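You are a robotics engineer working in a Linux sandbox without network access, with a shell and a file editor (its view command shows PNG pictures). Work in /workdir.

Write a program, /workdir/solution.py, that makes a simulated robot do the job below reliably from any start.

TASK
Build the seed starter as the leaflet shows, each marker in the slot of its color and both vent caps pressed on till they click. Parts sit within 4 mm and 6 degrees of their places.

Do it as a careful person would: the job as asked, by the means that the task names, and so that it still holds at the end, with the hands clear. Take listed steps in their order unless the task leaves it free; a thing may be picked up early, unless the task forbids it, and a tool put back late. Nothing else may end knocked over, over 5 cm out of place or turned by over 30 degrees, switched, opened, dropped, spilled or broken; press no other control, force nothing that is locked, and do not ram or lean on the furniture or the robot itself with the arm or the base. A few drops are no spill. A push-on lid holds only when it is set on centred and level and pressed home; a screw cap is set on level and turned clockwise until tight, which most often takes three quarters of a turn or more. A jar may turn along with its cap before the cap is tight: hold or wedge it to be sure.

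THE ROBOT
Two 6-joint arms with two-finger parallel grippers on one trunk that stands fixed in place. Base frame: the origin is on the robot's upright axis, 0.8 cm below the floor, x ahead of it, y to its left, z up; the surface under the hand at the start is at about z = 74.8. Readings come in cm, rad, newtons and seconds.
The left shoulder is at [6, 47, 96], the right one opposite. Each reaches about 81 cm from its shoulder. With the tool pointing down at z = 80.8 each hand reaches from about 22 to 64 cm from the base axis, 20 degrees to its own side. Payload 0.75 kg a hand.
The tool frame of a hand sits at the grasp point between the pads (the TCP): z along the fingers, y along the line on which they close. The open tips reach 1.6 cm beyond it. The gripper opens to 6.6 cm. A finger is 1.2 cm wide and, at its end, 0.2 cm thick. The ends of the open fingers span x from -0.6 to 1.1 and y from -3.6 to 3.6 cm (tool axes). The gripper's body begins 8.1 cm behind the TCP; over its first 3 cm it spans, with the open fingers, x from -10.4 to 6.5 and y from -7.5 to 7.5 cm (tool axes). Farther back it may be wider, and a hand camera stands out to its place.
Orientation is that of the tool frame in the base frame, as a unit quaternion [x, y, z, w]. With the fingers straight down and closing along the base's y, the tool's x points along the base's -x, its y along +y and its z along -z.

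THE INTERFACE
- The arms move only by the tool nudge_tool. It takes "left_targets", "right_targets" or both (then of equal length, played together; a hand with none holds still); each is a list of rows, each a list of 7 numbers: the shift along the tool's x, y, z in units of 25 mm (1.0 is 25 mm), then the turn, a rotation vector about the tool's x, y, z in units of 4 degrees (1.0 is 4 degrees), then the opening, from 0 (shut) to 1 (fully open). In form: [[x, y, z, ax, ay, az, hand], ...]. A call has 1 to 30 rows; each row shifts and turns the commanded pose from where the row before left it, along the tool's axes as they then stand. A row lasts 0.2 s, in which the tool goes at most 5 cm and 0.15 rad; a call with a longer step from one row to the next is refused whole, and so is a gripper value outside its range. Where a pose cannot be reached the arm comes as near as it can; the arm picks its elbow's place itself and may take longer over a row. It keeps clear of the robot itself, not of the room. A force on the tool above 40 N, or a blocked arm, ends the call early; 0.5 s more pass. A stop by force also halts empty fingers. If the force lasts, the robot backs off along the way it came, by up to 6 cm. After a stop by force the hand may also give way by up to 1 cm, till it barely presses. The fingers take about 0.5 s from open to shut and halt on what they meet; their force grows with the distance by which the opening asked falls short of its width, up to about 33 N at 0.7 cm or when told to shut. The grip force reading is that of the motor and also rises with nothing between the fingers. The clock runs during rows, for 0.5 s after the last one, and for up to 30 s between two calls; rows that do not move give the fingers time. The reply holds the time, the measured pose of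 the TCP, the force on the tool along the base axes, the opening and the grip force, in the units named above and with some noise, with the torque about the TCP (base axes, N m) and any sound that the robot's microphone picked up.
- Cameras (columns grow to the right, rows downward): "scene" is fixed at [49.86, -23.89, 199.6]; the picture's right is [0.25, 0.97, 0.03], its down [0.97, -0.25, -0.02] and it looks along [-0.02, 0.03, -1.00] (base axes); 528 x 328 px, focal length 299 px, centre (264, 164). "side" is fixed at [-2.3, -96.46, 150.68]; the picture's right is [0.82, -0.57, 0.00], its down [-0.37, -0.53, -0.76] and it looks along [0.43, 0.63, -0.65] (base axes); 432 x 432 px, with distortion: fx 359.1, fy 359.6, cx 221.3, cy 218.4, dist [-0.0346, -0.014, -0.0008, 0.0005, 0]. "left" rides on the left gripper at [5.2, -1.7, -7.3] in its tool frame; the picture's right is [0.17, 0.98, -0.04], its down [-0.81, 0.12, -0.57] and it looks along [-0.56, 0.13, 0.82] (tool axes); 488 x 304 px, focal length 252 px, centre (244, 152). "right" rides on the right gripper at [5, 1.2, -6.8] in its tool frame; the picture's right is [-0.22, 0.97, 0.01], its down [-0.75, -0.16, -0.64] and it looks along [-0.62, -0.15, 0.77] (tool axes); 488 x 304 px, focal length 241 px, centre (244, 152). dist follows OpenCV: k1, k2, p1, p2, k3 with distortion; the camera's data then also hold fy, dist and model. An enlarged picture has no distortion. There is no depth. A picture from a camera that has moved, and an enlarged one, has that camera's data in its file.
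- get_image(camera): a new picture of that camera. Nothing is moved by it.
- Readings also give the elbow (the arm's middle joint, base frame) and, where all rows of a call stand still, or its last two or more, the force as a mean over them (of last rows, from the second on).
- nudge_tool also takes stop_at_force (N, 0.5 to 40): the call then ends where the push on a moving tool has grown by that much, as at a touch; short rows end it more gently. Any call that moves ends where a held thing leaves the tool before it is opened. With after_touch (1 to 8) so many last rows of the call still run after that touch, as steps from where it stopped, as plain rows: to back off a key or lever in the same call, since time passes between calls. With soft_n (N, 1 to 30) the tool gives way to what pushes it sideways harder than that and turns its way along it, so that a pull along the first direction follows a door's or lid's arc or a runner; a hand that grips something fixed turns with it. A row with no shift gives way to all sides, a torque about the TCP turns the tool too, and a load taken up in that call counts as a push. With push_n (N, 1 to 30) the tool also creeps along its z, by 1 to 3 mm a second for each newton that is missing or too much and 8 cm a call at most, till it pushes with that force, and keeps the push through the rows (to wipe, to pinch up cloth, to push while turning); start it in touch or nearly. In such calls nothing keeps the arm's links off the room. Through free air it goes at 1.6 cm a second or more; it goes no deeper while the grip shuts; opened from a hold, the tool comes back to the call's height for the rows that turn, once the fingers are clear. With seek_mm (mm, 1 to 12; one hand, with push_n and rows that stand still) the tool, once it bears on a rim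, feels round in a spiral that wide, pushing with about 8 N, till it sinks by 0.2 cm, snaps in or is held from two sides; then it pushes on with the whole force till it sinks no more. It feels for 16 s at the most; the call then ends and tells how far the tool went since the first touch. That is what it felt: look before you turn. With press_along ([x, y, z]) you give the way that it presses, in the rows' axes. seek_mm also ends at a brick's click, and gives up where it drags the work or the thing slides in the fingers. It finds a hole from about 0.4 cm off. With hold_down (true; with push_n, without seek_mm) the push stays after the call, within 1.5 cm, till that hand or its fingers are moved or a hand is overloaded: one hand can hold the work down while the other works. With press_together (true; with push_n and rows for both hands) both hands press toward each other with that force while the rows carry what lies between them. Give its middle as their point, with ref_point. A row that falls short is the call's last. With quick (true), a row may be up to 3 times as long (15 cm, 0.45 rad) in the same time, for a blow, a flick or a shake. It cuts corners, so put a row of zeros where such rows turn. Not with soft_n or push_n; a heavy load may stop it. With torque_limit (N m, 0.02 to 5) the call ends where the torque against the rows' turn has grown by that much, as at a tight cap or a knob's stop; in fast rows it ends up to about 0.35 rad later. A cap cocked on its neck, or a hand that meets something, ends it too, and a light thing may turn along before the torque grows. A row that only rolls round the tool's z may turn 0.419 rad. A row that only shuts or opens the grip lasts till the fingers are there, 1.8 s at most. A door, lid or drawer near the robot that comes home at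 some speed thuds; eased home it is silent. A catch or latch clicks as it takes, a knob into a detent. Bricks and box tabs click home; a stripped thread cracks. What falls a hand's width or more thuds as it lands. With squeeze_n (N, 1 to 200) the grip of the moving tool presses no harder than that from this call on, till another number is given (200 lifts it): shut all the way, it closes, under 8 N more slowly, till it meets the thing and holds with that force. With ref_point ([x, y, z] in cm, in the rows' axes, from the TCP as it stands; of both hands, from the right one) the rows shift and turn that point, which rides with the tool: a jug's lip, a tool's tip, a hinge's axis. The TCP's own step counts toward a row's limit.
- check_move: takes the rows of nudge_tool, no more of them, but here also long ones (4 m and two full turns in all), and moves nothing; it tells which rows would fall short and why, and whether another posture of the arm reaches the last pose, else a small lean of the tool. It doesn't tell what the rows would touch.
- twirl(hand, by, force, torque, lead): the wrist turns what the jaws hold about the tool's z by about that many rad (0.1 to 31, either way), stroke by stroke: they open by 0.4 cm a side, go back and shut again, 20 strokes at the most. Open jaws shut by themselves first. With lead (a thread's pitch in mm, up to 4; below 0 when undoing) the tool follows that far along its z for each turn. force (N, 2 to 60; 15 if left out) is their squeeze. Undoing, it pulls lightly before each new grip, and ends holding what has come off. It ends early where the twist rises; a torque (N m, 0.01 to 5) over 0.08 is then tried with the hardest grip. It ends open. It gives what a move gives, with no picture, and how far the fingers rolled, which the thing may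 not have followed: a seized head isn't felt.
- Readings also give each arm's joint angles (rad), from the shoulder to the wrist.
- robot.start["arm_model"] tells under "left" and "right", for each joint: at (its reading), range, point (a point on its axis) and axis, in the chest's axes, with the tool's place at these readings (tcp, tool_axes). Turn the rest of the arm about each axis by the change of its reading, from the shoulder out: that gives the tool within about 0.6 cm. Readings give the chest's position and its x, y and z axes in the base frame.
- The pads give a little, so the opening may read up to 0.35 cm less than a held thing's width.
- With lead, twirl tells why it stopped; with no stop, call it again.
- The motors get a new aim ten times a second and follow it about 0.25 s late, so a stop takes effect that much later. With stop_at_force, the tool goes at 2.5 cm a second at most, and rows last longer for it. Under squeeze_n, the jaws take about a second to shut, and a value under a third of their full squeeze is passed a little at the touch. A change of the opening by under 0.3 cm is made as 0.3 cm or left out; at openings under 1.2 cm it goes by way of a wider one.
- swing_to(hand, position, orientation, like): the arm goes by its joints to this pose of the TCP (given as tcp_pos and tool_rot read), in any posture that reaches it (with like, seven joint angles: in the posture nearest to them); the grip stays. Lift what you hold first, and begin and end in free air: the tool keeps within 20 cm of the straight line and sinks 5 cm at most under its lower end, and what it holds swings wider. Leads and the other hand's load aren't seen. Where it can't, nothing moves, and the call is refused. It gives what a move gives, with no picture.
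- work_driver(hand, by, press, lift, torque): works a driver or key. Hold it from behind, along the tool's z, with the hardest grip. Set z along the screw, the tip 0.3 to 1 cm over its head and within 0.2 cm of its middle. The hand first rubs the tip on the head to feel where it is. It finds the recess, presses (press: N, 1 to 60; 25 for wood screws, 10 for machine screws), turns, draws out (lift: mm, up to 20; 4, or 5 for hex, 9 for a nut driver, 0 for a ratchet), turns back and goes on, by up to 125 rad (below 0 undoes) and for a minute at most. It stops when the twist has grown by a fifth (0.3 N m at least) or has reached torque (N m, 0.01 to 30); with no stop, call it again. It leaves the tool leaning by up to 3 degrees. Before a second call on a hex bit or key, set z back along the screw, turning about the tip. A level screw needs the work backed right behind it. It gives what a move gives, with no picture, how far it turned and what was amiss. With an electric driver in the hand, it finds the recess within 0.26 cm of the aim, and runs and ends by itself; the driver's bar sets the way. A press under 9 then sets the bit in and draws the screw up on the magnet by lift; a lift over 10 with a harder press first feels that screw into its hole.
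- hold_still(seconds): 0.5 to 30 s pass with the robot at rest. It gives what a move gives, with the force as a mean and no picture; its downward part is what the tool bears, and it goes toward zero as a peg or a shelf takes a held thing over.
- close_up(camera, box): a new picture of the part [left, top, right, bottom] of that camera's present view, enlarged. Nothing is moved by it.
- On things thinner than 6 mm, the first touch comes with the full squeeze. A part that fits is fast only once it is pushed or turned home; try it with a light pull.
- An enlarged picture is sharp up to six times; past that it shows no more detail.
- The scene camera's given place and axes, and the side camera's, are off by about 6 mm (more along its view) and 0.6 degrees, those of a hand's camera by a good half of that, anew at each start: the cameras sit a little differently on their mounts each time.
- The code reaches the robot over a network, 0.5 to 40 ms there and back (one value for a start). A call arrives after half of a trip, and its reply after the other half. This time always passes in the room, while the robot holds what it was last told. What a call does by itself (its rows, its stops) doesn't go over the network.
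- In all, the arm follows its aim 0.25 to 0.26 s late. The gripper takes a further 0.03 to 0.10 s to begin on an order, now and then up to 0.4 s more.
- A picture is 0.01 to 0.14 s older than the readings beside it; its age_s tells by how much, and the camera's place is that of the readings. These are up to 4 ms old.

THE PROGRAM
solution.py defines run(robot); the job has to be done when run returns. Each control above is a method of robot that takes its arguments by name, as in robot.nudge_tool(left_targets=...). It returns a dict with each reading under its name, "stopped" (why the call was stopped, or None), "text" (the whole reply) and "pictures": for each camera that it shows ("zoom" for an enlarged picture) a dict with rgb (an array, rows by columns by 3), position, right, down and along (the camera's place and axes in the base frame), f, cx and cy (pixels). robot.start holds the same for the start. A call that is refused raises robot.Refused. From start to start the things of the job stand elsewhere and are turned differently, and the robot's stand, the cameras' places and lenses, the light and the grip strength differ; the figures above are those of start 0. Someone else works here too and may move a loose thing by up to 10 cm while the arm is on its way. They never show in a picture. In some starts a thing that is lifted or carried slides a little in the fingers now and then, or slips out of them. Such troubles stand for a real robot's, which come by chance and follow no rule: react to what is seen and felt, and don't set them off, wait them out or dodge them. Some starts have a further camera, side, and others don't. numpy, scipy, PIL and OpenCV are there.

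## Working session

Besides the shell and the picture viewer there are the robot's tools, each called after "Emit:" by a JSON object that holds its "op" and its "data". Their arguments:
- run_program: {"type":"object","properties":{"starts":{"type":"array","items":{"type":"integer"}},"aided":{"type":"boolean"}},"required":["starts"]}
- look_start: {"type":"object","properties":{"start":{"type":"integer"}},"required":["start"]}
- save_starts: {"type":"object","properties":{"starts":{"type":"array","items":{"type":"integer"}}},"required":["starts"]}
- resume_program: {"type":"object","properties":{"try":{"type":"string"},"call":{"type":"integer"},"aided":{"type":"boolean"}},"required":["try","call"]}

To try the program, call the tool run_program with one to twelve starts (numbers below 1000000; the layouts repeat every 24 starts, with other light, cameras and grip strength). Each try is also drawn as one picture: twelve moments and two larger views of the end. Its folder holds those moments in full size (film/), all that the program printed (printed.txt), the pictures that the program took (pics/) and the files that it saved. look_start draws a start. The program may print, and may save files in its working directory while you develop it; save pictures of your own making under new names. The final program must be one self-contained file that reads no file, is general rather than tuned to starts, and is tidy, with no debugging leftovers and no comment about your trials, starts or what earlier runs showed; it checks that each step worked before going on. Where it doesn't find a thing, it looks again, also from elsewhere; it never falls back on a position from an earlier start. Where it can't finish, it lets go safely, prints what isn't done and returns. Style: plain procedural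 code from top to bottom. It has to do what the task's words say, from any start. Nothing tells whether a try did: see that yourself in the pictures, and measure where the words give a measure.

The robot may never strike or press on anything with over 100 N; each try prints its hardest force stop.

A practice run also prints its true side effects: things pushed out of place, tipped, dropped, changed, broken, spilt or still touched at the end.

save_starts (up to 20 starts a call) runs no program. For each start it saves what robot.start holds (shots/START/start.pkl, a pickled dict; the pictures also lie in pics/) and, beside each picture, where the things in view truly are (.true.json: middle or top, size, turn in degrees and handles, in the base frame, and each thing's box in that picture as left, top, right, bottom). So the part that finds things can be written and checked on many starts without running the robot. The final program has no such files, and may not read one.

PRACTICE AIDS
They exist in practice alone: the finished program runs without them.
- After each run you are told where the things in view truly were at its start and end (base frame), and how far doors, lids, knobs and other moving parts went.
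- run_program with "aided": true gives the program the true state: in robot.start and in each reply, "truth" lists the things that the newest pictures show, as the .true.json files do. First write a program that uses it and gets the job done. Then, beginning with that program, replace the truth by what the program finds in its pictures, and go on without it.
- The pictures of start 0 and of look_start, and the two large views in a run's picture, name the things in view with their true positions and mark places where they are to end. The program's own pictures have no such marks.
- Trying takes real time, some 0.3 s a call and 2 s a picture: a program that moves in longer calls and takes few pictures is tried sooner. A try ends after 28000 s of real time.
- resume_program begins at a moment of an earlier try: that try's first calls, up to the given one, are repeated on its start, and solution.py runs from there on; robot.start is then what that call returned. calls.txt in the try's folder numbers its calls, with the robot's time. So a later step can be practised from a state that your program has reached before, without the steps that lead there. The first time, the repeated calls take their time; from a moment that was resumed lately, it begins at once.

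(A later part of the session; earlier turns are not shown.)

```bash
cd /workdir && cat src/d_*.py src/e_*.py
```

```text
# ---------------------------------------------------------------- finding everything from above

CORNER, EXTENT, DOTS = np.array([12.0, -86.0]), (80, 156), 10
HUE_ANGLES = {"red": 0.05, "orange": 1.0, "yellow": 1.75, "lime": 3.05, "blue": -2.2, "pink": -1.2}


def top_view(tiles, table):
    """Join pictures taken from one place into one that looks straight down, with DOTS pixels to a cm of the table."""
    eye = tiles[0]["place"][:3, 3]
    x, y = np.mgrid[:EXTENT[0] * DOTS, :EXTENT[1] * DOTS].astype(np.float32) / DOTS
    ground = np.dstack([x + CORNER[0], y + CORNER[1], np.full_like(x, table)])
    rgb = np.zeros(ground.shape, np.float32)
    for tile in tiles:
        pixels = project(tile, ground)
        shown = within(tile, pixels, 0)
        rgb[shown] = sample(tile["rgb"], pixels)[shown]
    cy, cx = 0.5 + DOTS * (eye[:2] - CORNER)
    return make_picture({"rgb": rgb, "position": eye, "right": (0, 1, 0), "down": (1, 0, 0), "along": -UP,
                         "f": DOTS * (eye[2] - table), "cx": cx, "cy": cy})


def patches(mask, least_area):
    contours = cv2.findContours(mask, cv2.RETR_EXTERNAL, cv2.CHAIN_APPROX_SIMPLE)[0]
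    return [contour for contour in contours if cv2.contourArea(contour) > least_area * DOTS ** 2]


def contrast_maps(view):
    """How much paler, darker and greener than the table each pixel is, and where the table is."""
    hue = view["hue"]
    middle = (slice(23 * DOTS, 56 * DOTS, 4), slice(30 * DOTS, 125 * DOTS, 4))
    wood = np.median(hue[middle][view["rgb"][middle].min(-1) > 0], axis=0)
    toward_white = np.array([0, -0.05]) - wood[:2]
    pale = (hue[..., :2] - wood[:2]) @ np.float32(toward_white / (toward_white @ toward_white))
    dark = wood[2] - hue[..., 2]
    plain = (abs(pale + 0.2) < 0.65) & (abs(hue[..., 0] - wood[0]) < 0.13) & (abs(dark) < 0.25)
    plain = cv2.morphologyEx(plain.astype(np.uint8), cv2.MORPH_OPEN, np.ones((9, 9)))
    top = np.vstack(patches(plain, 40))
    view["table"] = cv2.dilate(cv2.fillConvexPoly(np.zeros_like(plain), cv2.convexHull(top), 1), np.ones((41, 41))) > 0
    view["dark"], view["plain"] = dark, plain
    view["paper"] = (pale > 0.4) & (dark < 0.1)
    view["pale"] = (0.7 * pale.clip(0, 1) * np.clip(3 - 10 * dark, 0, 1) + (3 * (cv2.blur(dark, (45, 45)) - dark)).clip(-0.1, 0.3))
    view["green"] = np.clip(2.5 * (min(wood[0] - 0.1, -0.03) - hue[..., 0]), 0, 1)
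    view["clay"] = np.maximum(4 * (hue[..., 0] - wood[0] - 0.1), 4 * dark * (hue[..., 0] > wood[0] - 0.08)).clip(0, 1)


def peaks(image, allowed, radius, count):
    """Pixels at which blobs of about this radius stand out most."""
    small = cv2.resize(image.astype(np.float32), None, fx=0.5, fy=0.5, interpolation=cv2.INTER_AREA)
    spots = cv2.GaussianBlur(small, (0, 0), 0.3 * radius * DOTS) - cv2.GaussianBlur(small, (0, 0), 0.8 * radius * DOTS)
    rows, columns = np.nonzero((spots == cv2.dilate(spots, np.ones((11, 11)))) & allowed[::2, ::2] & (spots > 0.02))
    return (2.0 * np.c_[columns, rows] + 0.5)[np.argsort(-spots[rows, columns])[:count]]


def covered(view, lumps, T):
    mask = np.zeros(view["rgb"].shape[:2], np.uint8)
    for corners in lumps:
        cv2.fillConvexPoly(mask, cv2.convexHull(np.int32(project(view, carry(T, corners)).round())), 1)
    return mask


def frame_guesses(world, view, kind):
    """Rough poses and sizes: the reservoir shows as a frame with one big hole, the deck as one with six small ones."""
    least, most, number = (180, 330, 1) if kind == "reservoir" else (10, 22, 6)
    guesses = []
    for level in (0.1, 0.15, 0.22, 0.3):
        frame = view["dark"] + (kind == "reservoir") * view["green"] / 2 > level
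        contours, tree = cv2.findContours(np.uint8(frame), cv2.RETR_CCOMP, cv2.CHAIN_APPROX_SIMPLE)
        holes = [(tree[0, k, 3], contour) for k, contour in enumerate(contours)
                 if tree[0, k, 3] >= 0 and least < cv2.contourArea(contour) / DOTS ** 2 < most]
        for _, group in itertools.groupby(holes, key=lambda hole: hole[0]):
            group = [contour for _, contour in group]
            if abs(len(group) - number) <= 1:
                a, b, c, _ = ray_hit(view, cv2.boxPoints(cv2.minAreaRect(np.vstack(group))), world["table"])
                along = max(b - a, c - b, key=size)
                if 15.5 < size(along) < 21.5:
                    guesses.append((flat(*(a + c) / 2, np.arctan2(along[1], along[0])), size(along) / 18.7))
    return guesses


def find_scale(world, view):
    """The size of the parts: a model of the wrong size fits the reservoir only above or below the table."""
    best, height = (0, None), view["place"][2, 3]
    for guess, scale in frame_guesses(world, view, "reservoir"):
        found = locate([view], moved(reservoir_shape(), np.eye(4), scale), guess, (3, 3, 5, 0.002, 0.002, 0.1))
        if found["share"] > 0.4:
            best = max(best, (found["count"], scale * (height - world["table"]) / (height - found["pose"][2, 3])))
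    return best[1]


def find_frame(world, view, thing):
    shape = shape_of(world, thing)
    finds = [locate([view], shape, guess @ swivel(turn), (1, 1, 0.3, 0.002, 0.002, 0.1), 1.5, np.arange(-0.09, 0.1, 0.03))
             for guess, _ in frame_guesses(world, view, thing["kind"]) for turn in (0, np.pi)]
    return max((found for found in finds if found["share"] > 0.4), key=lambda found: found["count"], default=None)


def find_dome(world, view, free):
    shape, lid = shape_of(world, {"kind": "dome"}), 9 * world["scale"]
    finds = [locate([view], shape, flat(*ray_hit(view, pixel, world["table"] + lid) - lid * UP), (1, 1, 0.2, 0.002, 0.002, 9),
                    2.6, np.arange(-1.6, 1.6, 0.04)) for pixel in peaks(view["green"] * free, free, 1.3, 8)]
    return max((found for found in finds if found["share"] > 0.5), key=lambda found: found["count"], default=None)


def find_leaflet(world, view, free):
    """Corners of the leaflet as they show on the table."""
    paper = cv2.morphologyEx(np.uint8(view["paper"] & free), cv2.MORPH_OPEN, np.ones((5, 5)))
    ahead = project(view, np.array([76, -10, world["table"]])).tolist()
    sheet = max(patches(paper, 80), key=lambda patch: cv2.pointPolygonTest(patch, ahead, True), default=None)
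    return None if sheet is None else ray_hit(view, cv2.convexHull(sheet)[:, 0], world["table"])


def colour_maps(view, colours):
    """For each marker colour, how far each pixel stands out from its surroundings toward that hue."""
    change = (view["hue"] - colour_space(cv2.medianBlur(view["rgb"].astype(np.uint8), 41)))[..., :2]
    angle, strength = np.arctan2(change[..., 1], change[..., 0]), size(change)
    strength = strength ** 2 / (strength ** 2 + 0.25 ** 2)
    return {colour: np.float32(strength * np.exp(-(wrap(angle - HUE_ANGLES[colour]) / 0.6) ** 2)) for colour in colours}


def find_rack(world, view, free, colours):
    """The pose of the rack, and the number of the holder in which each colour stands, if it is there."""
    scale = world["scale"]
    level = world["table"] + (RACK_FLOOR + 4.5) * scale
    maps = {colour: cv2.blur(cv2.dilate(image * free, np.ones((5, 5))), (3, 3)) for colour, image in colour_maps(view, colours).items()}
    anchors = [ray_hit(view, pixel, level) for colour in colours for pixel in peaks(maps[colour], free, 1.0, 2)]
    best_score, best = 0.0, None
    for anchor, yaw, holder in itertools.product(anchors, np.arange(0, np.pi, 0.025), range(6)):
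        along = np.array([np.cos(yaw), np.sin(yaw), 0]) * scale
        steps = (np.arange(6)[:, None] - holder) * RACK_PITCH + np.linspace(-1.4, 1.4, 7)
        pixels = project(view, anchor + steps[..., None] * along)
        fits = np.sqrt([abs(sample(maps[colour], pixels).mean(1)) for colour in colours])
        rows, holders = linear_sum_assignment(-fits)
        if fits[rows, holders].sum() > best_score:
            best_score = fits[rows, holders].sum()
            middle = anchor + (2.5 - holder) * RACK_PITCH * along
            best = flat(*middle[:2], world["table"], yaw), {colours[r]: (h, fits[r, h]) for r, h in zip(rows, holders)}
    return best


def find_small(world, view, free, image, things, radius):
    """Try each kind of thing, in each way that it can rest, on the blobs of an image. Best finds first."""
    finds = []
    free = free & (cv2.blur(np.float32(view["plain"]), (121, 121)) > 0.2)
    for pixel in np.vstack([peaks(image, free, share * radius, 25) for share in (0.8, 0.45)]):
        if any(found["score"] > 0.5 and found["mask"][int(pixel[1]), int(pixel[0])] for found in finds):
            continue
        tries = []
        for thing in things:
            shape = shape_of(world, thing)
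            for rest in RESTS[thing["kind"]]:
                rest, lying = sized(world, rest), tilt_of(rest) > 1
                middle = carry(rest, LUMPS[thing["kind"]][0])[:, 2].max() / 2
                spot = flat(*ray_hit(view, pixel, world["table"] + middle) - middle * UP)
                found = locate([view], shape, spot @ rest, (1, 1, 0.05, 0.002, 0.002, 9 if lying else 0.002), radius,
                               np.arange(0, 6.2, 0.26) if lying else (0.0,), pivot=spot)
                inner = covered(view, [part["corners"] for part in shape], found["pose"])
                near = cv2.dilate(inner, np.ones((11, 11)))
                contrast = max(0.0, 0.05 + cv2.mean(image, inner)[0] - cv2.mean(image, near - inner)[0])
                on_table = 0.1 + cv2.mean(view["plain"], cv2.dilate(near, np.ones((41, 41))) - near)[0]
                score = found["share"] * (contrast * on_table) ** 0.2 * (0.85 if lying else 1)
                tries.append(dict(thing, pose=found["pose"], score=score, mask=inner))
        finds.append(max(tries, key=lambda found: found["score"]))
    kept, taken = [], np.zeros(image.shape, np.uint8)
    for found in sorted(finds, key=lambda found: -found["score"]):
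        mask = found.pop("mask")
        if found["score"] > 0.3 and cv2.mean(taken, mask)[0] < 0.4:
            kept.append(found)
            taken |= mask
    return kept


# ---------------------------------------------------------------- planning grips and paths

# For each kind of part, in the leaflet's order: what takes it, where, at what height, and how deep it goes in.
SEATS = {
    "leg": ("reservoir", SOCKETS, 0.3, 1.5), "deck": ("reservoir", [(0, 0)], 4.3, 1.2),
    "pot": ("deck", HOLES, -4.28, 4.78), "marker": ("deck", SLOTS, 0.5, 1.18),
    "dome": ("deck", [(0, 0)], 0.5, 0.6), "cap": ("dome", RINGS, 7.25, 0.8),
}
APPROACH = {kind: (5.6 if kind == "dome" else seat[3]) + 2 for kind, seat in SEATS.items()}
PINCH = np.array([0.3, 0.0, 0.9])
HOVER = pose(-4.5 * UP)
KNUCKLES = np.array([(0, 2.3, -9), (0, -2.3, -9)])
LEANS = np.arange(-6, 10) * 0.125
RELAY_COST = 2.0
MAP_CORNER, MAP_CELLS, CELL = np.array([-30.0, -100.0]), (650, 950), 0.2
HAND_BODY = np.array([(x, y, -7.9) for x in (-1.9, 0, 1.9) for y in np.linspace(-7.5, 7.5, 9)]
                     + [(x, y, -9.6) for x in (-10.5, -8.5, -6.5, -4) for y in (-2.3, 0, 2.3)]
                     + [(x, y, z) for x in (4, 6.2) for y in (-2.5, 0, 2.5) for z in (-6.8, -9)]
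                     + [(x, y, z) for x in (-2.6, 0, 2.6) for y in (-5, -2.5, 0, 2.5, 5) for z in (-5.5,)]
                     + [(x, y, z) for x in (-3, 3) for y in (-3, 3) for z in (-14, -20)])


def pose_of(thing):
    return pose_of(thing["host"]) @ thing["seat"] if thing.get("host") else thing["pose"]


def put(thing, T):
    """Note where a thing is; whatever it is built into goes with it."""
    if thing.get("host"):
        put(thing["host"], T @ inv(thing["seat"]))
    else:
        thing["pose"] = T


def all_of(world, *kinds):
    return [thing for thing in world["things"] if thing["kind"] in kinds]


def loose(world, *kinds):
    return [thing for thing in all_of(world, *kinds) if not thing.get("host")]


def seat_poses(world, kind):
    _, places, height, _ = SEATS[kind]
    return [sized(world, flat(x, y, height)) for x, y in places]


def suits(thing, number):
    return thing["kind"] != "marker" or thing["colour"] == COLOURS[number]


def symmetries(kind):
    return swivel(np.arange(24) * np.pi / 12 if kind in ("leg", "pot", "cap") else np.array([0, np.pi]))


def grips_for(world, kind):
    """Ways to hold a part. Each lists tool poses in the part's frame that are alike by the part's symmetry."""
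    crosswise = np.pi / 2
    holds = {  # where the pads pinch, turn of the hand, width between the pads, drawback
        "leg": [((0, 0, 3.25), 0, 1.4, 0)], "pot": [((0, 0, 5.7), 0, 5.0, 0)], "cap": [((0, 0, 1.0), 0, 3.2, 0)],
        "marker": [((0, 0, 4.6), 0, 0.3, 0)],
        "deck": [((0, 0, 1.7), 0, 0.8, 0), ((0, 0, 1.7), crosswise, 5.0, 0.6)],
        "dome": [((0, 0, 8.4), 0, 1.5, 0), ((0, 0, 8.4), crosswise, 4.3, 0.5)],
        "reservoir": [((x, 9.1, 1.9), 0, 0.8, abs(x) / 25) for x in (-9, -4.5, 0, 4.5, 9)]
        + [((12.6, y, 1.9), crosswise, 0.8, abs(y) / 25) for y in (-6.5, 0, 6.5)],
    }[kind]
    best_view = {"leg": 0.3, "marker": 0.2, "cap": 0.2}.get(kind, 0.1)
    grips = []
    for (point, yaw, width, drawback), lean in itertools.product(holds, LEANS):
        grip = hand_pose(np.multiply(point, world["scale"]), yaw, lean) @ pose(-PINCH)
        blind = kind in ("leg", "marker") and lean < 0
        grips.append({"poses": symmetries(kind) @ grip, "width": width * world["scale"],
                      "cost": drawback + blind + (6 if kind == "marker" else 2.5) * (lean - best_view) ** 2})
    return grips


def map_cells(points):
    return ((points[..., :2] - MAP_CORNER) / CELL).round().astype(np.int32).clip(0, np.array(MAP_CELLS, np.int32) - 1)


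def map_value(grid, points):
    cells = map_cells(points)
    return grid[cells[..., 0], cells[..., 1]]


def paint(grid, corners, value):
    return cv2.fillConvexPoly(grid, cv2.convexHull(map_cells(corners)[:, ::-1].copy()), float(value))


def widened(grid, reach):
    return cv2.dilate(grid, cv2.getStructuringElement(cv2.MORPH_ELLIPSE, (2 * round(reach / CELL) + 1,) * 2))


def lumps_of(world, thing):
    return [carry(pose_of(thing), lump * world["scale"]) for lump in LUMPS[thing["kind"]]]


def map_room(world, leaflet):
    """Heights of what is fixed, and the part of the table that the things standing on it prove to be there."""
    corners = np.vstack([lump for thing in world["things"] for lump in lumps_of(world, thing)])
    world["top"] = widened(paint(np.zeros(MAP_CELLS, np.uint8), corners, 1), 0.6)
    trunk = block(20, 59, [83.5], x=-5)
    room = paint(np.full(MAP_CELLS, world["table"], np.float32), trunk, 83.5)
    if leaflet is not None:
        a, b, c, _ = cv2.boxPoints(cv2.minAreaRect(np.float32(leaflet[:, :2])))
        back = max([unit(b - a), unit(a - b), unit(c - b), unit(b - c)], key=lambda way: way[0])
        depth = (np.moveaxis(np.indices(MAP_CELLS), 0, -1) * CELL + MAP_CORNER) @ back - (leaflet[:, :2] @ back).min()
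        sheet = paint(np.zeros(MAP_CELLS, np.uint8), np.vstack([leaflet[:, :2], leaflet[:, :2] + 25 * back]), 1)
        room += np.float32(sheet * np.clip(1.2 * depth, 0, 25))
    open_air = paint(np.ones(MAP_CELLS, np.uint8), np.vstack([corners, trunk]), 0)
    room[cv2.distanceTransform(open_air, cv2.DIST_L2, 3) * CELL > 10] = 130
    world["room"] = room


def height_maps(world, without=None):
    """Heights of everything, widened a little for the fingers, and more and more for the hand."""
    heights = np.zeros(MAP_CELLS, np.float32)
    lumps = [lump for thing in world["things"] if thing is not without for lump in lumps_of(world, thing)]
    for lump in sorted(lumps, key=lambda lump: lump[:, 2].max()):
        paint(heights, lump, lump[:, 2].max())
    return [widened(np.maximum(heights, world["room"]), reach) for reach in (0.2, 0.7, 1.4)]


def headroom(heights, poses, points):
    points = carry_all(poses, points)
    return (points[..., 2] - map_value(heights, points)).min(-1)


def finger_points(opening):
    shares = np.array([0, 0.12, 0.25, 0.4, 0.6, 0.8, 1])[:, None, None]
    return np.vstack([((1 - shares) * part["corners"][:4] + shares * part["corners"][4:]).reshape(-1, 3) for part in finger_shape(opening)])


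def trunk_room(poses):
    """How far the hand is above the margin that the robot keeps around its trunk."""
    knuckles = carry_all(poses, KNUCKLES)
    return np.where(knuckles[..., 0] < 22.6, knuckles[..., 2] - 92, np.inf).min(-1)


def strain(arm, poses):
    """How awkward tool poses are for an arm; endless where it cannot take them."""
    q = angles_for(arm, poses)
    room = np.minimum(q - LOWEST, HIGHEST - q)
    cost = 6 * (np.clip(0.35 - room, 0, None) ** 2).sum(-1) + 0.08 * q[..., 3] ** 2 + 0.02 * q[..., 5] ** 2
    return np.where((room.min(-1) < 0) | (trunk_room(poses) < 0), np.inf, cost)


def hand_cost(arm, maps, poses, opening, lift):
    """Cost of working at these tool poses with the jaws so far open, and of lifting from them."""
    cost = np.maximum.reduce([strain(arm, poses), strain(arm, poses @ HOVER), strain(arm, raised(poses, lift))])
    able = np.isfinite(cost)
    if able.any():
        fingers = finger_points(min(opening, FULL_OPENING))
        clear = (headroom(maps[0], poses[able], fingers) > 0.05) & (headroom(maps[2], poses[able], HAND_BODY) > 0.5)
        tight = (headroom(maps[1], poses[able], fingers) < 0.05) * 0.5 + (headroom(maps[2], poses[able], fingers) < 0.05) * 0.15
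        cost[able] += np.where(clear, tight, np.inf)
    return cost


def cost_table(world, maps, grips, places, slack, lift):
    """Costs by place, arm, grip and pose of that grip."""
    return np.stack([np.stack([hand_cost(arm, maps, np.array(places)[:, None] @ grip["poses"], grip["width"] + slack, lift)
                               + grip["cost"] / 2 for grip in grips], 1) for arm in world["arms"]], 1)


def best_transfer(world, thing, grips, start, end, place):
    """The cheapest arm and grip for taking a thing to a place, given the cost tables of both ends."""
    total = start.min(-1) + end.min(-1)
    a, g = np.unravel_index(total.argmin(), total.shape)
    return {"cost": total[a, g], "thing": thing, "arm": world["arms"][a], "grip": grips[g]["poses"][start[a, g].argmin()],
            "width": grips[g]["width"], "place": place}


def free_spots(world, thing, maps):
    """Poses in which a thing can stand on the table with room around it."""
    large = thing["kind"] in ("deck", "dome")
    x, y, yaw = np.meshgrid(np.arange(20, 70, 3.0), np.arange(-70, 60, 3.0), np.arange(0, 3.1, 0.26) if large else 0)
    spots = flat(x.ravel(), y.ravel(), world["table"], yaw.ravel())
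    half = LUMPS[thing["kind"]][0].max(0) * world["scale"] + (0 if large else 0.8)
    under = carry_all(spots, np.array([(u, v, 0) for u in np.linspace(-1, 1, 13) for v in np.linspace(-1, 1, 9)]) * half)
    vacant = (maps[2] < world["table"] + 0.2) & (world["top"] > 0) & (world["reserved"] == 0)
    return spots[map_value(vacant, under).all(-1)]


def plan_relay(world, thing, places):
    """Plan to stand a thing on a free spot from which some arm can take it to one of the places."""
    maps, grips = height_maps(world, thing), grips_for(world, thing["kind"])
    spots = free_spots(world, thing, maps)
    if not len(spots):
        return {"cost": np.inf}
    way = size(spots[:, :2, 3] - pose_of(thing)[:2, 3]) + size(spots[:, :2, 3] - np.mean(places, 0)[:2, 3])
    nearest = np.argsort(way)[:150]
    start = cost_table(world, maps, grips, [pose_of(thing)], 1.8, 3)[0]
    end = cost_table(world, maps, grips, places, 0.8, APPROACH[thing["kind"]]).min((0, -1))
    between = cost_table(world, maps, grips, spots[nearest], 1.8, 3)
    total = (start.min(-1) + between.min(-1)).min((1, 2)) + (end + between.min(-1)).min((1, 2)) + way[nearest] / 60
    plan = best_transfer(world, thing, grips, start, between[total.argmin()], spots[nearest[total.argmin()]])
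    return dict(plan, cost=total.min() + RELAY_COST, number=None)


def plan_next(world, kind, numbers):
    """Plan the next move toward filling the seats with these numbers."""
    host, grips = all_of(world, SEATS[kind][0])[0], grips_for(world, kind)
    places = [pose_of(host) @ seat_poses(world, kind)[number] for number in numbers]
    plans = []
    for thing in loose(world, kind):
        maps = height_maps(world, thing)
        start = cost_table(world, maps, grips, [pose_of(thing)], 1.8, 3)[0]
        ends = cost_table(world, maps, grips, places, 0.8, APPROACH[kind])
        plans.append([dict(best_transfer(world, thing, grips, start, end, place), number=number)
                      for number, end, place in zip(numbers, ends, places)])
    costs = [[min(plan["cost"], 2 * RELAY_COST) if suits(plan["thing"], plan["number"]) else 99 for plan in row] for row in plans]
    matched = [plans[row][column] for row, column in zip(*linear_sum_assignment(costs)) if costs[row][column] < 99] if plans else []
    for plan in sorted(matched, key=lambda plan: (plan["cost"] > 2 * RELAY_COST, plan["arm"]["parked"], -plan["cost"])):
        if plan["cost"] > 2 * RELAY_COST:
            plan = min(plan, plan_relay(world, plan["thing"], [places[numbers.index(plan["number"])]]), key=lambda plan: plan["cost"])
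        if np.isfinite(plan["cost"]):
            return plan
    return None


def reach_cost(arm, wrists):
    """A quick stand-in for strain that goes by the wrist's distance alone."""
    spare = sum(arm["links"][:2]) - size(wrists - arm["shoulder"])
    return np.where(spare < 1.8, np.inf, np.clip(1 - spare / 6, 0, 1) ** 2)


def building_cost(world, sites):
    """How hard the whole job would be with the reservoir at each of these sites."""
    total, frames = np.zeros(len(sites)), {"reservoir": sites}
    for kind, (host, *_) in SEATS.items():
        grips, seats, things = grips_for(world, kind), seat_poses(world, kind), loose(world, kind)
        frames[kind] = frames[host] @ seats[0]
        ends = np.zeros((len(sites), len(seats), 2, len(grips)))
        for (n, seat), (a, arm), (g, grip) in itertools.product(enumerate(seats), enumerate(world["arms"]), enumerate(grips)):
            wrists = (raised(seat, APPROACH[kind]) @ grip["poses"] @ pose(-arm["links"][2] * UP))[:, :3, 3]
            ends[:, n, a, g] = reach_cost(arm, carry_all(frames[host], wrists)).min(-1) + grip["cost"] / 2
        detour = ends.min((2, 3)) + {"marker": 30, "deck": 12, "dome": 8}.get(kind, RELAY_COST)
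        costs = np.zeros((len(sites), len(things), len(seats)))
        for row, thing in enumerate(things):
            start = cost_table(world, height_maps(world, thing), grips, [pose_of(thing)], 1.8, 3)[0].min(-1)
            costs[:, row] = np.minimum((ends + start).min((2, 3)), detour).clip(0, 40)
            costs[:, row, [not suits(thing, number) for number in range(len(seats))]] = 99
        total += [table[linear_sum_assignment(table)].sum() for table in costs]
    return total


def plan_site(world):
    """Where to slide the reservoir so that the arms reach all its seats, and the small things in the way."""
    reservoir, half = all_of(world, "reservoir")[0], np.array([13.0, 9.5]) * world["scale"]
    x, y, yaw = np.meshgrid(np.arange(-24, 7, 1.5), np.arange(-18, 19, 1.5), np.arange(-7, 8) * 0.2)
    moves = np.c_[x.ravel(), y.ravel(), yaw.ravel()]
    here = np.r_[reservoir["pose"][:2, 3], yaw_of(reservoir["pose"])]
    ways = here + np.linspace(0, 1, 9)[:, None] * moves[:, None]
    ways = flat(ways[..., 0], ways[..., 1], world["table"], ways[..., 2])
    cost = size(moves * [1, 1, 15]) / 25 + moves.any(1) * 1.5
    cost[moves.any(1) & ~map_value(world["top"], carry_all(ways[:, -1], block(*half - 1.5, [0]))).all(-1)] = np.inf
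    ways, cost = ways[np.isfinite(cost)], cost[np.isfinite(cost)]
    others, backward, blocks = [thing for thing in world["things"] if thing is not reservoir], inv(ways), []
    for thing in others:
        beyond = abs(carry_all(backward, lumps_of(world, thing)[0])[..., :2]) - half + 1
        gaps = size(beyond.clip(0)).min(-1) - 1
        blocks.append(gaps.min(1) < min(1.3, gaps[0, 0] - 0.1))
        cost += np.where(blocks[-1], RELAY_COST if thing["kind"] in ("leg", "pot", "cap") else np.inf, 0)
    able = np.flatnonzero(np.isfinite(cost))
    cost[able] += building_cost(world, ways[able, -1])
    grips = grips_for(world, "reservoir")
    for index in np.argsort(cost)[:min(len(able), 60)]:
        if np.allclose(ways[index, 0], ways[index, -1]):
            break
        staying = [thing for thing, blocked in zip(others, blocks) if not blocked[index]]
        table = cost_table(world, height_maps(dict(world, things=staying)), grips, ways[index], 1.8, 1).max(0)
        a, g, k = np.unravel_index(table.argmin(), table.shape)
        if table.min() < 2:
            return {"thing": reservoir, "arm": world["arms"][a], "grip": grips[g]["poses"][k], "width": grips[g]["width"],
                    "way": ways[index], "blocking": [thing for thing, blocked in zip(others, blocks) if blocked[index]]}
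    return None
```

```bash
cd /workdir && cat src/f_*.py src/g_*.py src/h_*.py
```

```text
# ---------------------------------------------------------------- getting about


def hand_points(world, arm):
    """The outer points of a hand and of what it holds, in the tool's frame."""
    points = [HAND_BODY, finger_points(arm["width"]), finger_points(max(arm["width"], arm["opening"]))]
    if arm["load"]:
        points += [carry(arm["hold"], lump * world["scale"] * [share, share, 1])
                   for lump in LUMPS[arm["load"]["kind"]] for share in (1, 0.75, 0.5, 0.25)]
    return np.vstack(points)


def cross_over(world, arm, goal):
    """Rise, swing across above everything and come down at the goal, keeping a load low and over the table."""
    heights, points = height_maps(world)[2], hand_points(world, arm)
    arc = tool_at(arm, np.linspace(arm["q"], angles_for(arm, goal, LOWEST[2]), 50))
    inward = (arm["shoulder"] - arc[:, :3, 3]) * [1, 1, 0] * np.sin(np.linspace(0, np.pi, len(arc)))[:, None]
    ways = []
    for tuck in (0, 0.07, 0.15, 0.25, 0.35, -0.1, -0.25, -0.5):
        way = arc.copy()
        way[:, :3, 3] += tuck * inward
        spare = np.minimum(headroom(heights, way, points), trunk_room(way))
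        floor = min((way[:, 2, 3] - spare).max() + 2, world["table"] + 36)
        way[:, 2, 3] = np.maximum(way[:, 2, 3], floor)
        exposed = 1 - map_value(world["top"], way[:, :3, 3]).mean() if arm["load"] else 0
        ways.append((floor + 15 * abs(tuck) + 30 * exposed + 40 * np.isinf(strain(arm, way)).mean(), way))
    way = min(ways, key=lambda option: option[0])[1]
    stride = 3 if arm["load"] else 4.2
    return follow(arm, paced(arm, line(arc[0], way[0]), stride) + paced(arm, way, stride) + paced(arm, line(way[-1], goal), 2.5))


def park(world, arm):
    """Fold an arm between the shoulders, where it hides nothing from the scene camera."""
    sign = np.sign(arm["shoulder"][1])
    for _ in range(2):
        if not arm["parked"]:
            arm["parked"] = cross_over(world, arm, hand_pose(arm["shoulder"] * [1, 1, 0] + [0, -25 * sign, 102], -sign * np.pi / 2))


def travel(world, arm, goal):
    for other in world["arms"]:
        if other is not arm:
            park(world, other)
    return cross_over(world, arm, goal)


# ---------------------------------------------------------------- looking

AMOUNTS = {"leg": 4, "pot": 6, "cap": 2}
LARGE = ("reservoir", "deck", "dome")


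def close_up(world, camera, picture, pixel, zoom):
    span = np.array(picture["rgb"].shape[1::-1]) / zoom
    corner = np.clip(pixel - span / 2, 0, span * (zoom - 1))
    reply = world["robot"].close_up(camera=camera, box=[*corner.tolist(), *(corner + span).tolist()])
    return dict(make_picture(reply["pictures"]["zoom"]), place=picture["place"])


def overview(world):
    """A sharp picture of the whole table from above, with both arms out of the way."""
    for arm in world["arms"]:
        park(world, arm)
    scene = world["scene"]
    zoom = DOTS * (scene["place"][2, 3] - world["table"]) / scene["f"]
    stride = 0.98 * np.array(scene["rgb"].shape[1::-1]) / zoom
    ground = np.insert(CORNER + np.mgrid[2:EXTENT[0] - 6:2, 2:EXTENT[1] - 2:2].reshape(2, -1).T, 2, world["table"], axis=1)
    pixels = project(scene, ground)
    pixels = pixels[within(scene, pixels, 0)]
    cells = np.unique((pixels - pixels.min(0)) // stride, axis=0)
    view = top_view([close_up(world, "scene", scene, pixels.min(0) + (cell + 0.5) * stride, zoom) for cell in cells], world["table"])
    contrast_maps(view)
    return view


def built_on(world, host):
    """Everything that is built into a part, directly or not."""
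    return [thing for child in world["things"] if child.get("host") is host for thing in [child] + built_on(world, child)]


def showing(world, thing):
    """The shape of what shows of a part that is in its seat."""
    sunk = SEATS[thing["kind"]][3] if thing["kind"] in ("leg", "pot", "marker") else 0
    return above(shape_of(world, thing), sunk * world["scale"])


def hide_built(world, picture, host):
    for thing in built_on(world, host):
        hide(picture, showing(world, thing), pose_of(thing))


def forget(world, thing):
    world["things"] = [other for other in world["things"] if other is not thing]


def accounted(world, kind):
    return all_of(world, kind) + [arm["load"] for arm in world["arms"] if arm["load"] and arm["load"]["kind"] == kind]


def uncovered(world, view):
    mask = np.zeros(view["rgb"].shape[:2], np.uint8)
    for thing in world["things"] + world["decoys"]:
        mask |= covered(view, [np.vstack(LUMPS[thing["kind"]]) * world["scale"]], pose_of(thing))
    return cv2.dilate(mask, np.ones((5, 5))) == 0


def recheck(world, view, thing, radius=0.8):
    """Look from above for a thing near where it is believed to be."""
    T = pose_of(thing)
    upright = thing["kind"] not in LARGE and tilt_of(T) < 0.5
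    view = dict(view, screens=[])
    if radius < 2:
        hide_built(world, view, thing)
    found = locate([view], shape_of(world, thing), T, (radius, radius, 0.05, 0.002, 0.002, 0.002 if upright else radius / 8), radius,
                   (0.0,) if upright else np.arange(-2 * round(radius), 2 * round(radius) + 1) * 0.03, pivot=pose(T[:3, 3]))
    if found["share"] > 0.45:
        put(thing, found["pose"])
    return found["share"] > 0.45


def survey_large(world, view):
    for kind in LARGE:
        if not accounted(world, kind):
            thing = {"kind": kind}
            found = find_dome(world, view, uncovered(world, view)) if kind == "dome" else find_frame(world, view, thing)
            if found:
                world["things"].append(dict(thing, pose=found["pose"]))


def survey_small(world, view, free, kinds, image, radius):
    lacking = {kind: AMOUNTS[kind] - len(accounted(world, kind)) for kind in kinds}
    if any(lacking.values()):
        finds = find_small(world, view, free & uncovered(world, view), image, [{"kind": kind} for kind in kinds if lacking[kind]], radius)
        for kind in kinds:
            world["things"] += [found for found in finds if found["kind"] == kind][:lacking[kind]]


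def survey_markers(world, view, free):
    colours = [colour for colour in COLOURS if colour not in [thing["colour"] for thing in accounted(world, "marker")]]
    found = colours and find_rack(world, view, free & uncovered(dict(world, things=all_of(world, *LARGE, *AMOUNTS)), view), colours)
    if found:
        rack, holders = found
        if not all_of(world, "rack"):
            world["things"].append({"kind": "rack", "pose": rack})
        for colour, (holder, _) in holders.items():
            world["things"].append({"kind": "marker", "colour": colour, "pose": rack @ sized(world, flat((holder - 2.5) * RACK_PITCH, 0, RACK_FLOOR))})


def survey(world, view=None):
    """Bring the places of all things up to date, and look for those that are missing."""
    view = view or overview(world)
    stack = [thing for thing in all_of(world, *LARGE) if thing.get("host") or built_on(world, thing)]
    if stack:
        top = max(stack, key=lambda thing: LARGE.index(thing["kind"]))
        if not recheck(world, view, top):
            recheck(world, view, top, 12)
    for thing in loose(world, *LARGE, *AMOUNTS, "marker"):
        if not built_on(world, thing) and (thing["kind"] == "marker" or not recheck(world, view, thing)):
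            forget(world, thing)
    survey_large(world, view)
    free = view["table"].copy()
    leaflet = find_leaflet(world, view, free & uncovered(world, view))
    if leaflet is not None:
        free &= covered(view, [leaflet], np.eye(4)) == 0
    survey_small(world, view, free, ["pot"], view["clay"], 2.5)
    survey_markers(world, view, free)
    survey_small(world, view, free, ["leg", "cap"], view["pale"], 1.2)
    map_room(world, leaflet)


def look_down(world, arm, point):
    """An enlarged picture by the scene camera around a point at which this arm works."""
    scene = world["scene"]
    picture = close_up(world, "scene", scene, project(scene, point), len(scene["rgb"]) * size(point - scene["place"][:3, 3]) / scene["f"] / 36)
    elbow = pose(arm["shoulder"]) @ swivel(arm["q"][0]) @ swivel(arm["q"][1], 1) @ pose(arm["links"][0] * UP)
    hide(picture, [piece(block(3.5, 3.5, [-arm["links"][0], 4]), None)], elbow)
    hide(picture, [piece(block(3.5, 3.5, [-4, arm["links"][1] + 4]), None)], elbow @ swivel(arm["q"][2], 1))
    hide(picture, [piece(HAND_BODY, None)] + finger_shape(arm["width"], 7.5), tool_at(arm))
    return picture


def mount_camera(arm):
    """Learn how the camera sits on the hand from where the fingers show in its picture."""
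    picture = make_picture(arm["robot"].start["pictures"][arm["side"]])
    arm["bracket"] = picture["place"] = inv(forward(arm, arm["q"])) @ picture["read"]
    fingers = finger_shape(arm["width"])
    finds = [fit([picture], fingers, search(picture, fingers, pose(depth * UP), 1.0), (0.4, 0.4, 0.4, 0.006, 0.006, 0.006),
                 (6, 4, 3, 2), np.eye(4)) for depth in (-0.6, 0, 0.6)]
    arm["mount"] = inv(max(finds, key=lambda found: found["count"])["pose"]) @ arm["bracket"]


def look(world, arm, detail=None):
    """A picture by a hand's camera and, around a point of interest, an enlarged one."""
    pictures = [make_picture(world["robot"].get_image(camera=arm["side"])["pictures"][arm["side"]])]
    arm["q"] = inverse(arm, pictures[0]["read"] @ inv(arm["bracket"]))
    pictures[0]["place"] = tool_at(arm) @ arm["mount"]
    if detail is not None:
        pictures.append(close_up(world, arm["side"], pictures[0], project(pictures[0], detail), 2.5))
    for picture in pictures:
        hide(picture, finger_shape(arm["width"], 7.5), tool_at(arm))
    return pictures


# ---------------------------------------------------------------- learning the errors of arms and cameras

TABLE_GUESS = 74.8
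SCENE_DOUBT = np.array([0.5, 0.5, 0.9, 0.008, 0.008, 0.008, 1.5])


def dropped(eye, seen, height):
    """The level pose at this height that lies on the same ray from the eye as the pose seen."""
    ray = eye[:3, :3] @ seen[:3, 3]
    return flat(*eye[:3, 3] + ray * (height - eye[2, 3]) / ray[2], yaw_of(eye @ seen))


def calibrate(world, sightings):
    """Fit the errors of the arms and of the scene camera, the table's height and the parts' size to the sightings."""
    scene, doubt = world["scene"], np.r_[ARM_DOUBT, ARM_DOUBT, SCENE_DOUBT]
    from_above = inv(scene["place"])
    yardstick = from_above @ all_of(world, "reservoir")[0]["pose"]

    def unpack(x):
        *arm_errors, rest = np.split(x * doubt, [len(ARM_DOUBT), 2 * len(ARM_DOUBT)])
        eye, table = scene["read"] @ pose(rest[:3], rest[3:6]), TABLE_GUESS + rest[6]
        distances = [size((dropped(*view[:1], yardstick, view[1]) - view[0])[:3, 3]) for view in ((eye, table), (scene["place"], world["table"]))]
        return arm_errors, eye, table, world["scale"] * distances[0] / distances[1]

    def misfit(x):
        arm_errors, eye, table, scale = unpack(x)
        misses = [x]
        for arm, errors in zip(world["arms"], arm_errors):
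            own = [sighting for sighting in sightings if sighting["arm"] is arm]
            if own:
                cameras = tool_at(arm, np.array([sighting["q"] for sighting in own]), errors) @ arm["mount"]
                expected = inv(cameras) @ [dropped(eye, from_above @ sighting["thing"]["pose"], table) for sighting in own]
                expected[:, :3, 3] *= [[sighting["scale"] / scale] for sighting in own]
                miss = twist(expected @ inv([sighting["seen"] for sighting in own]))
                miss = np.einsum("nij,nj->ni", [sighting["trust"] for sighting in own], miss)
                misses.append((miss / (1 + (size(miss) / 6) ** 2)[:, None] ** 0.25).ravel())
        return np.concatenate(misses)

    world["errors"] = least_squares(misfit, world["errors"], ftol=1e-3, max_nfev=15).x
    arm_errors, eye, table, scale = unpack(world["errors"])
    for arm, errors in zip(world["arms"], arm_errors):
        arm["errors"] = errors
    for thing in world["things"]:
        foot = flat(*thing["pose"][:2, 3], world["table"])
        thing["pose"] = dropped(eye, from_above @ foot, table) @ inv(foot) @ thing["pose"]
    scene["place"], world["table"], world["scale"] = eye, table, scale


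def viewpoints(world, arm, count):
    """Poses, as unlike as can be, from which the hand's camera has one of the large parts in view."""
    heights = np.maximum(widened(height_maps(world)[2], 2), world["table"] + 8)
    options = []
    for thing, yaw, lean, distance in itertools.product(all_of(world, *LARGE), np.arange(0, 6.2, 0.52), (-0.35, 0, 0.35, 0.7), (23, 31)):
        T = hand_pose(thing["pose"][:3, 3] + (thing["kind"] == "dome") * 4 * UP, yaw, lean)
        T = T @ pose(-carry(arm["mount"], distance * unit([0, -0.25, 1])))
        if strain(arm, T) < 0.9 and headroom(heights, T, hand_points(world, arm)) > 3:
            options.append((thing, T))
    if not options:
        return []
    spots = angles_for(arm, np.array([T for _, T in options])) * [3, 2.5, 1.5, 0.8, 1, 0.35]
    order = [size(spots - np.median(spots, axis=0)).argmin()]
    while len(order) < min(count, len(options)):
        order.append(size(spots[:, None] - spots[order]).min(1).argmax())
    for k in range(1, len(order)):
        order[k:] = sorted(order[k:], key=lambda index: size((spots[index] - spots[order[k - 1]]) * [1, 1, 1, 1, 1, 3]))
    return [options[index] for index in order]


def sight(world, arm, thing, radius):
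    """Measure a large part with the hand's camera, for the calibration."""
    pictures, shape = look(world, arm), shape_of(world, thing)
    slack = (5, 5, 5, 0.2, 0.2, 0.3)
    found = locate(pictures, shape, thing["pose"], slack, radius, np.linspace(-0.05, 0.05, 2 * round(radius) + 1) * radius)
    found = locate(pictures, shape, found["pose"], slack)
    if found["share"] < 0.55 or found["count"] < 80:
        return None
    seen = inv(pictures[0]["place"]) @ found["pose"]
    turn = seen[:3, :3]
    lever = np.block([[turn, np.cross(seen[:3, 3], turn.T).T], [0 * turn, turn]])
    scatter = lever @ inv(found["weight"] + np.eye(6)) @ lever.T + np.diag(np.repeat([0.05, 0.002], 3) ** 2)
    return {"arm": arm, "q": arm["q"], "thing": thing, "seen": seen, "scale": world["scale"], "trust": np.linalg.cholesky(inv(scatter)).T}


def get_bearings(world):
    """Find the parts, then show the large ones to both hands until the arms' errors are known."""
    for arm in world["arms"]:
        mount_camera(arm)
        measure_play(arm)
    for _ in range(3):
        view = overview(world)
        world["scale"] = find_scale(world, view)
        if world["scale"]:
            break
    else:
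        return False
    survey(world, view)
    sightings = []
    for _ in range(3):
        lacking = [arm for arm in world["arms"] if sum(sighting["arm"] is arm for sighting in sightings) < 6]
        if not lacking:
            break
        for arm in lacking:
            for thing, T in viewpoints(world, arm, 9):
                if travel(world, arm, T):
                    sighting = sight(world, arm, thing, 2 if sum(other["arm"] is arm for other in sightings) > 3 else 5)
                    if sighting:
                        sightings.append(sighting)
                        calibrate(world, sightings)
        survey(world)
        sightings = [sighting for sighting in sightings if any(sighting["thing"] is thing for thing in world["things"])]
        calibrate(world, sightings)
    return bool(sightings)
```

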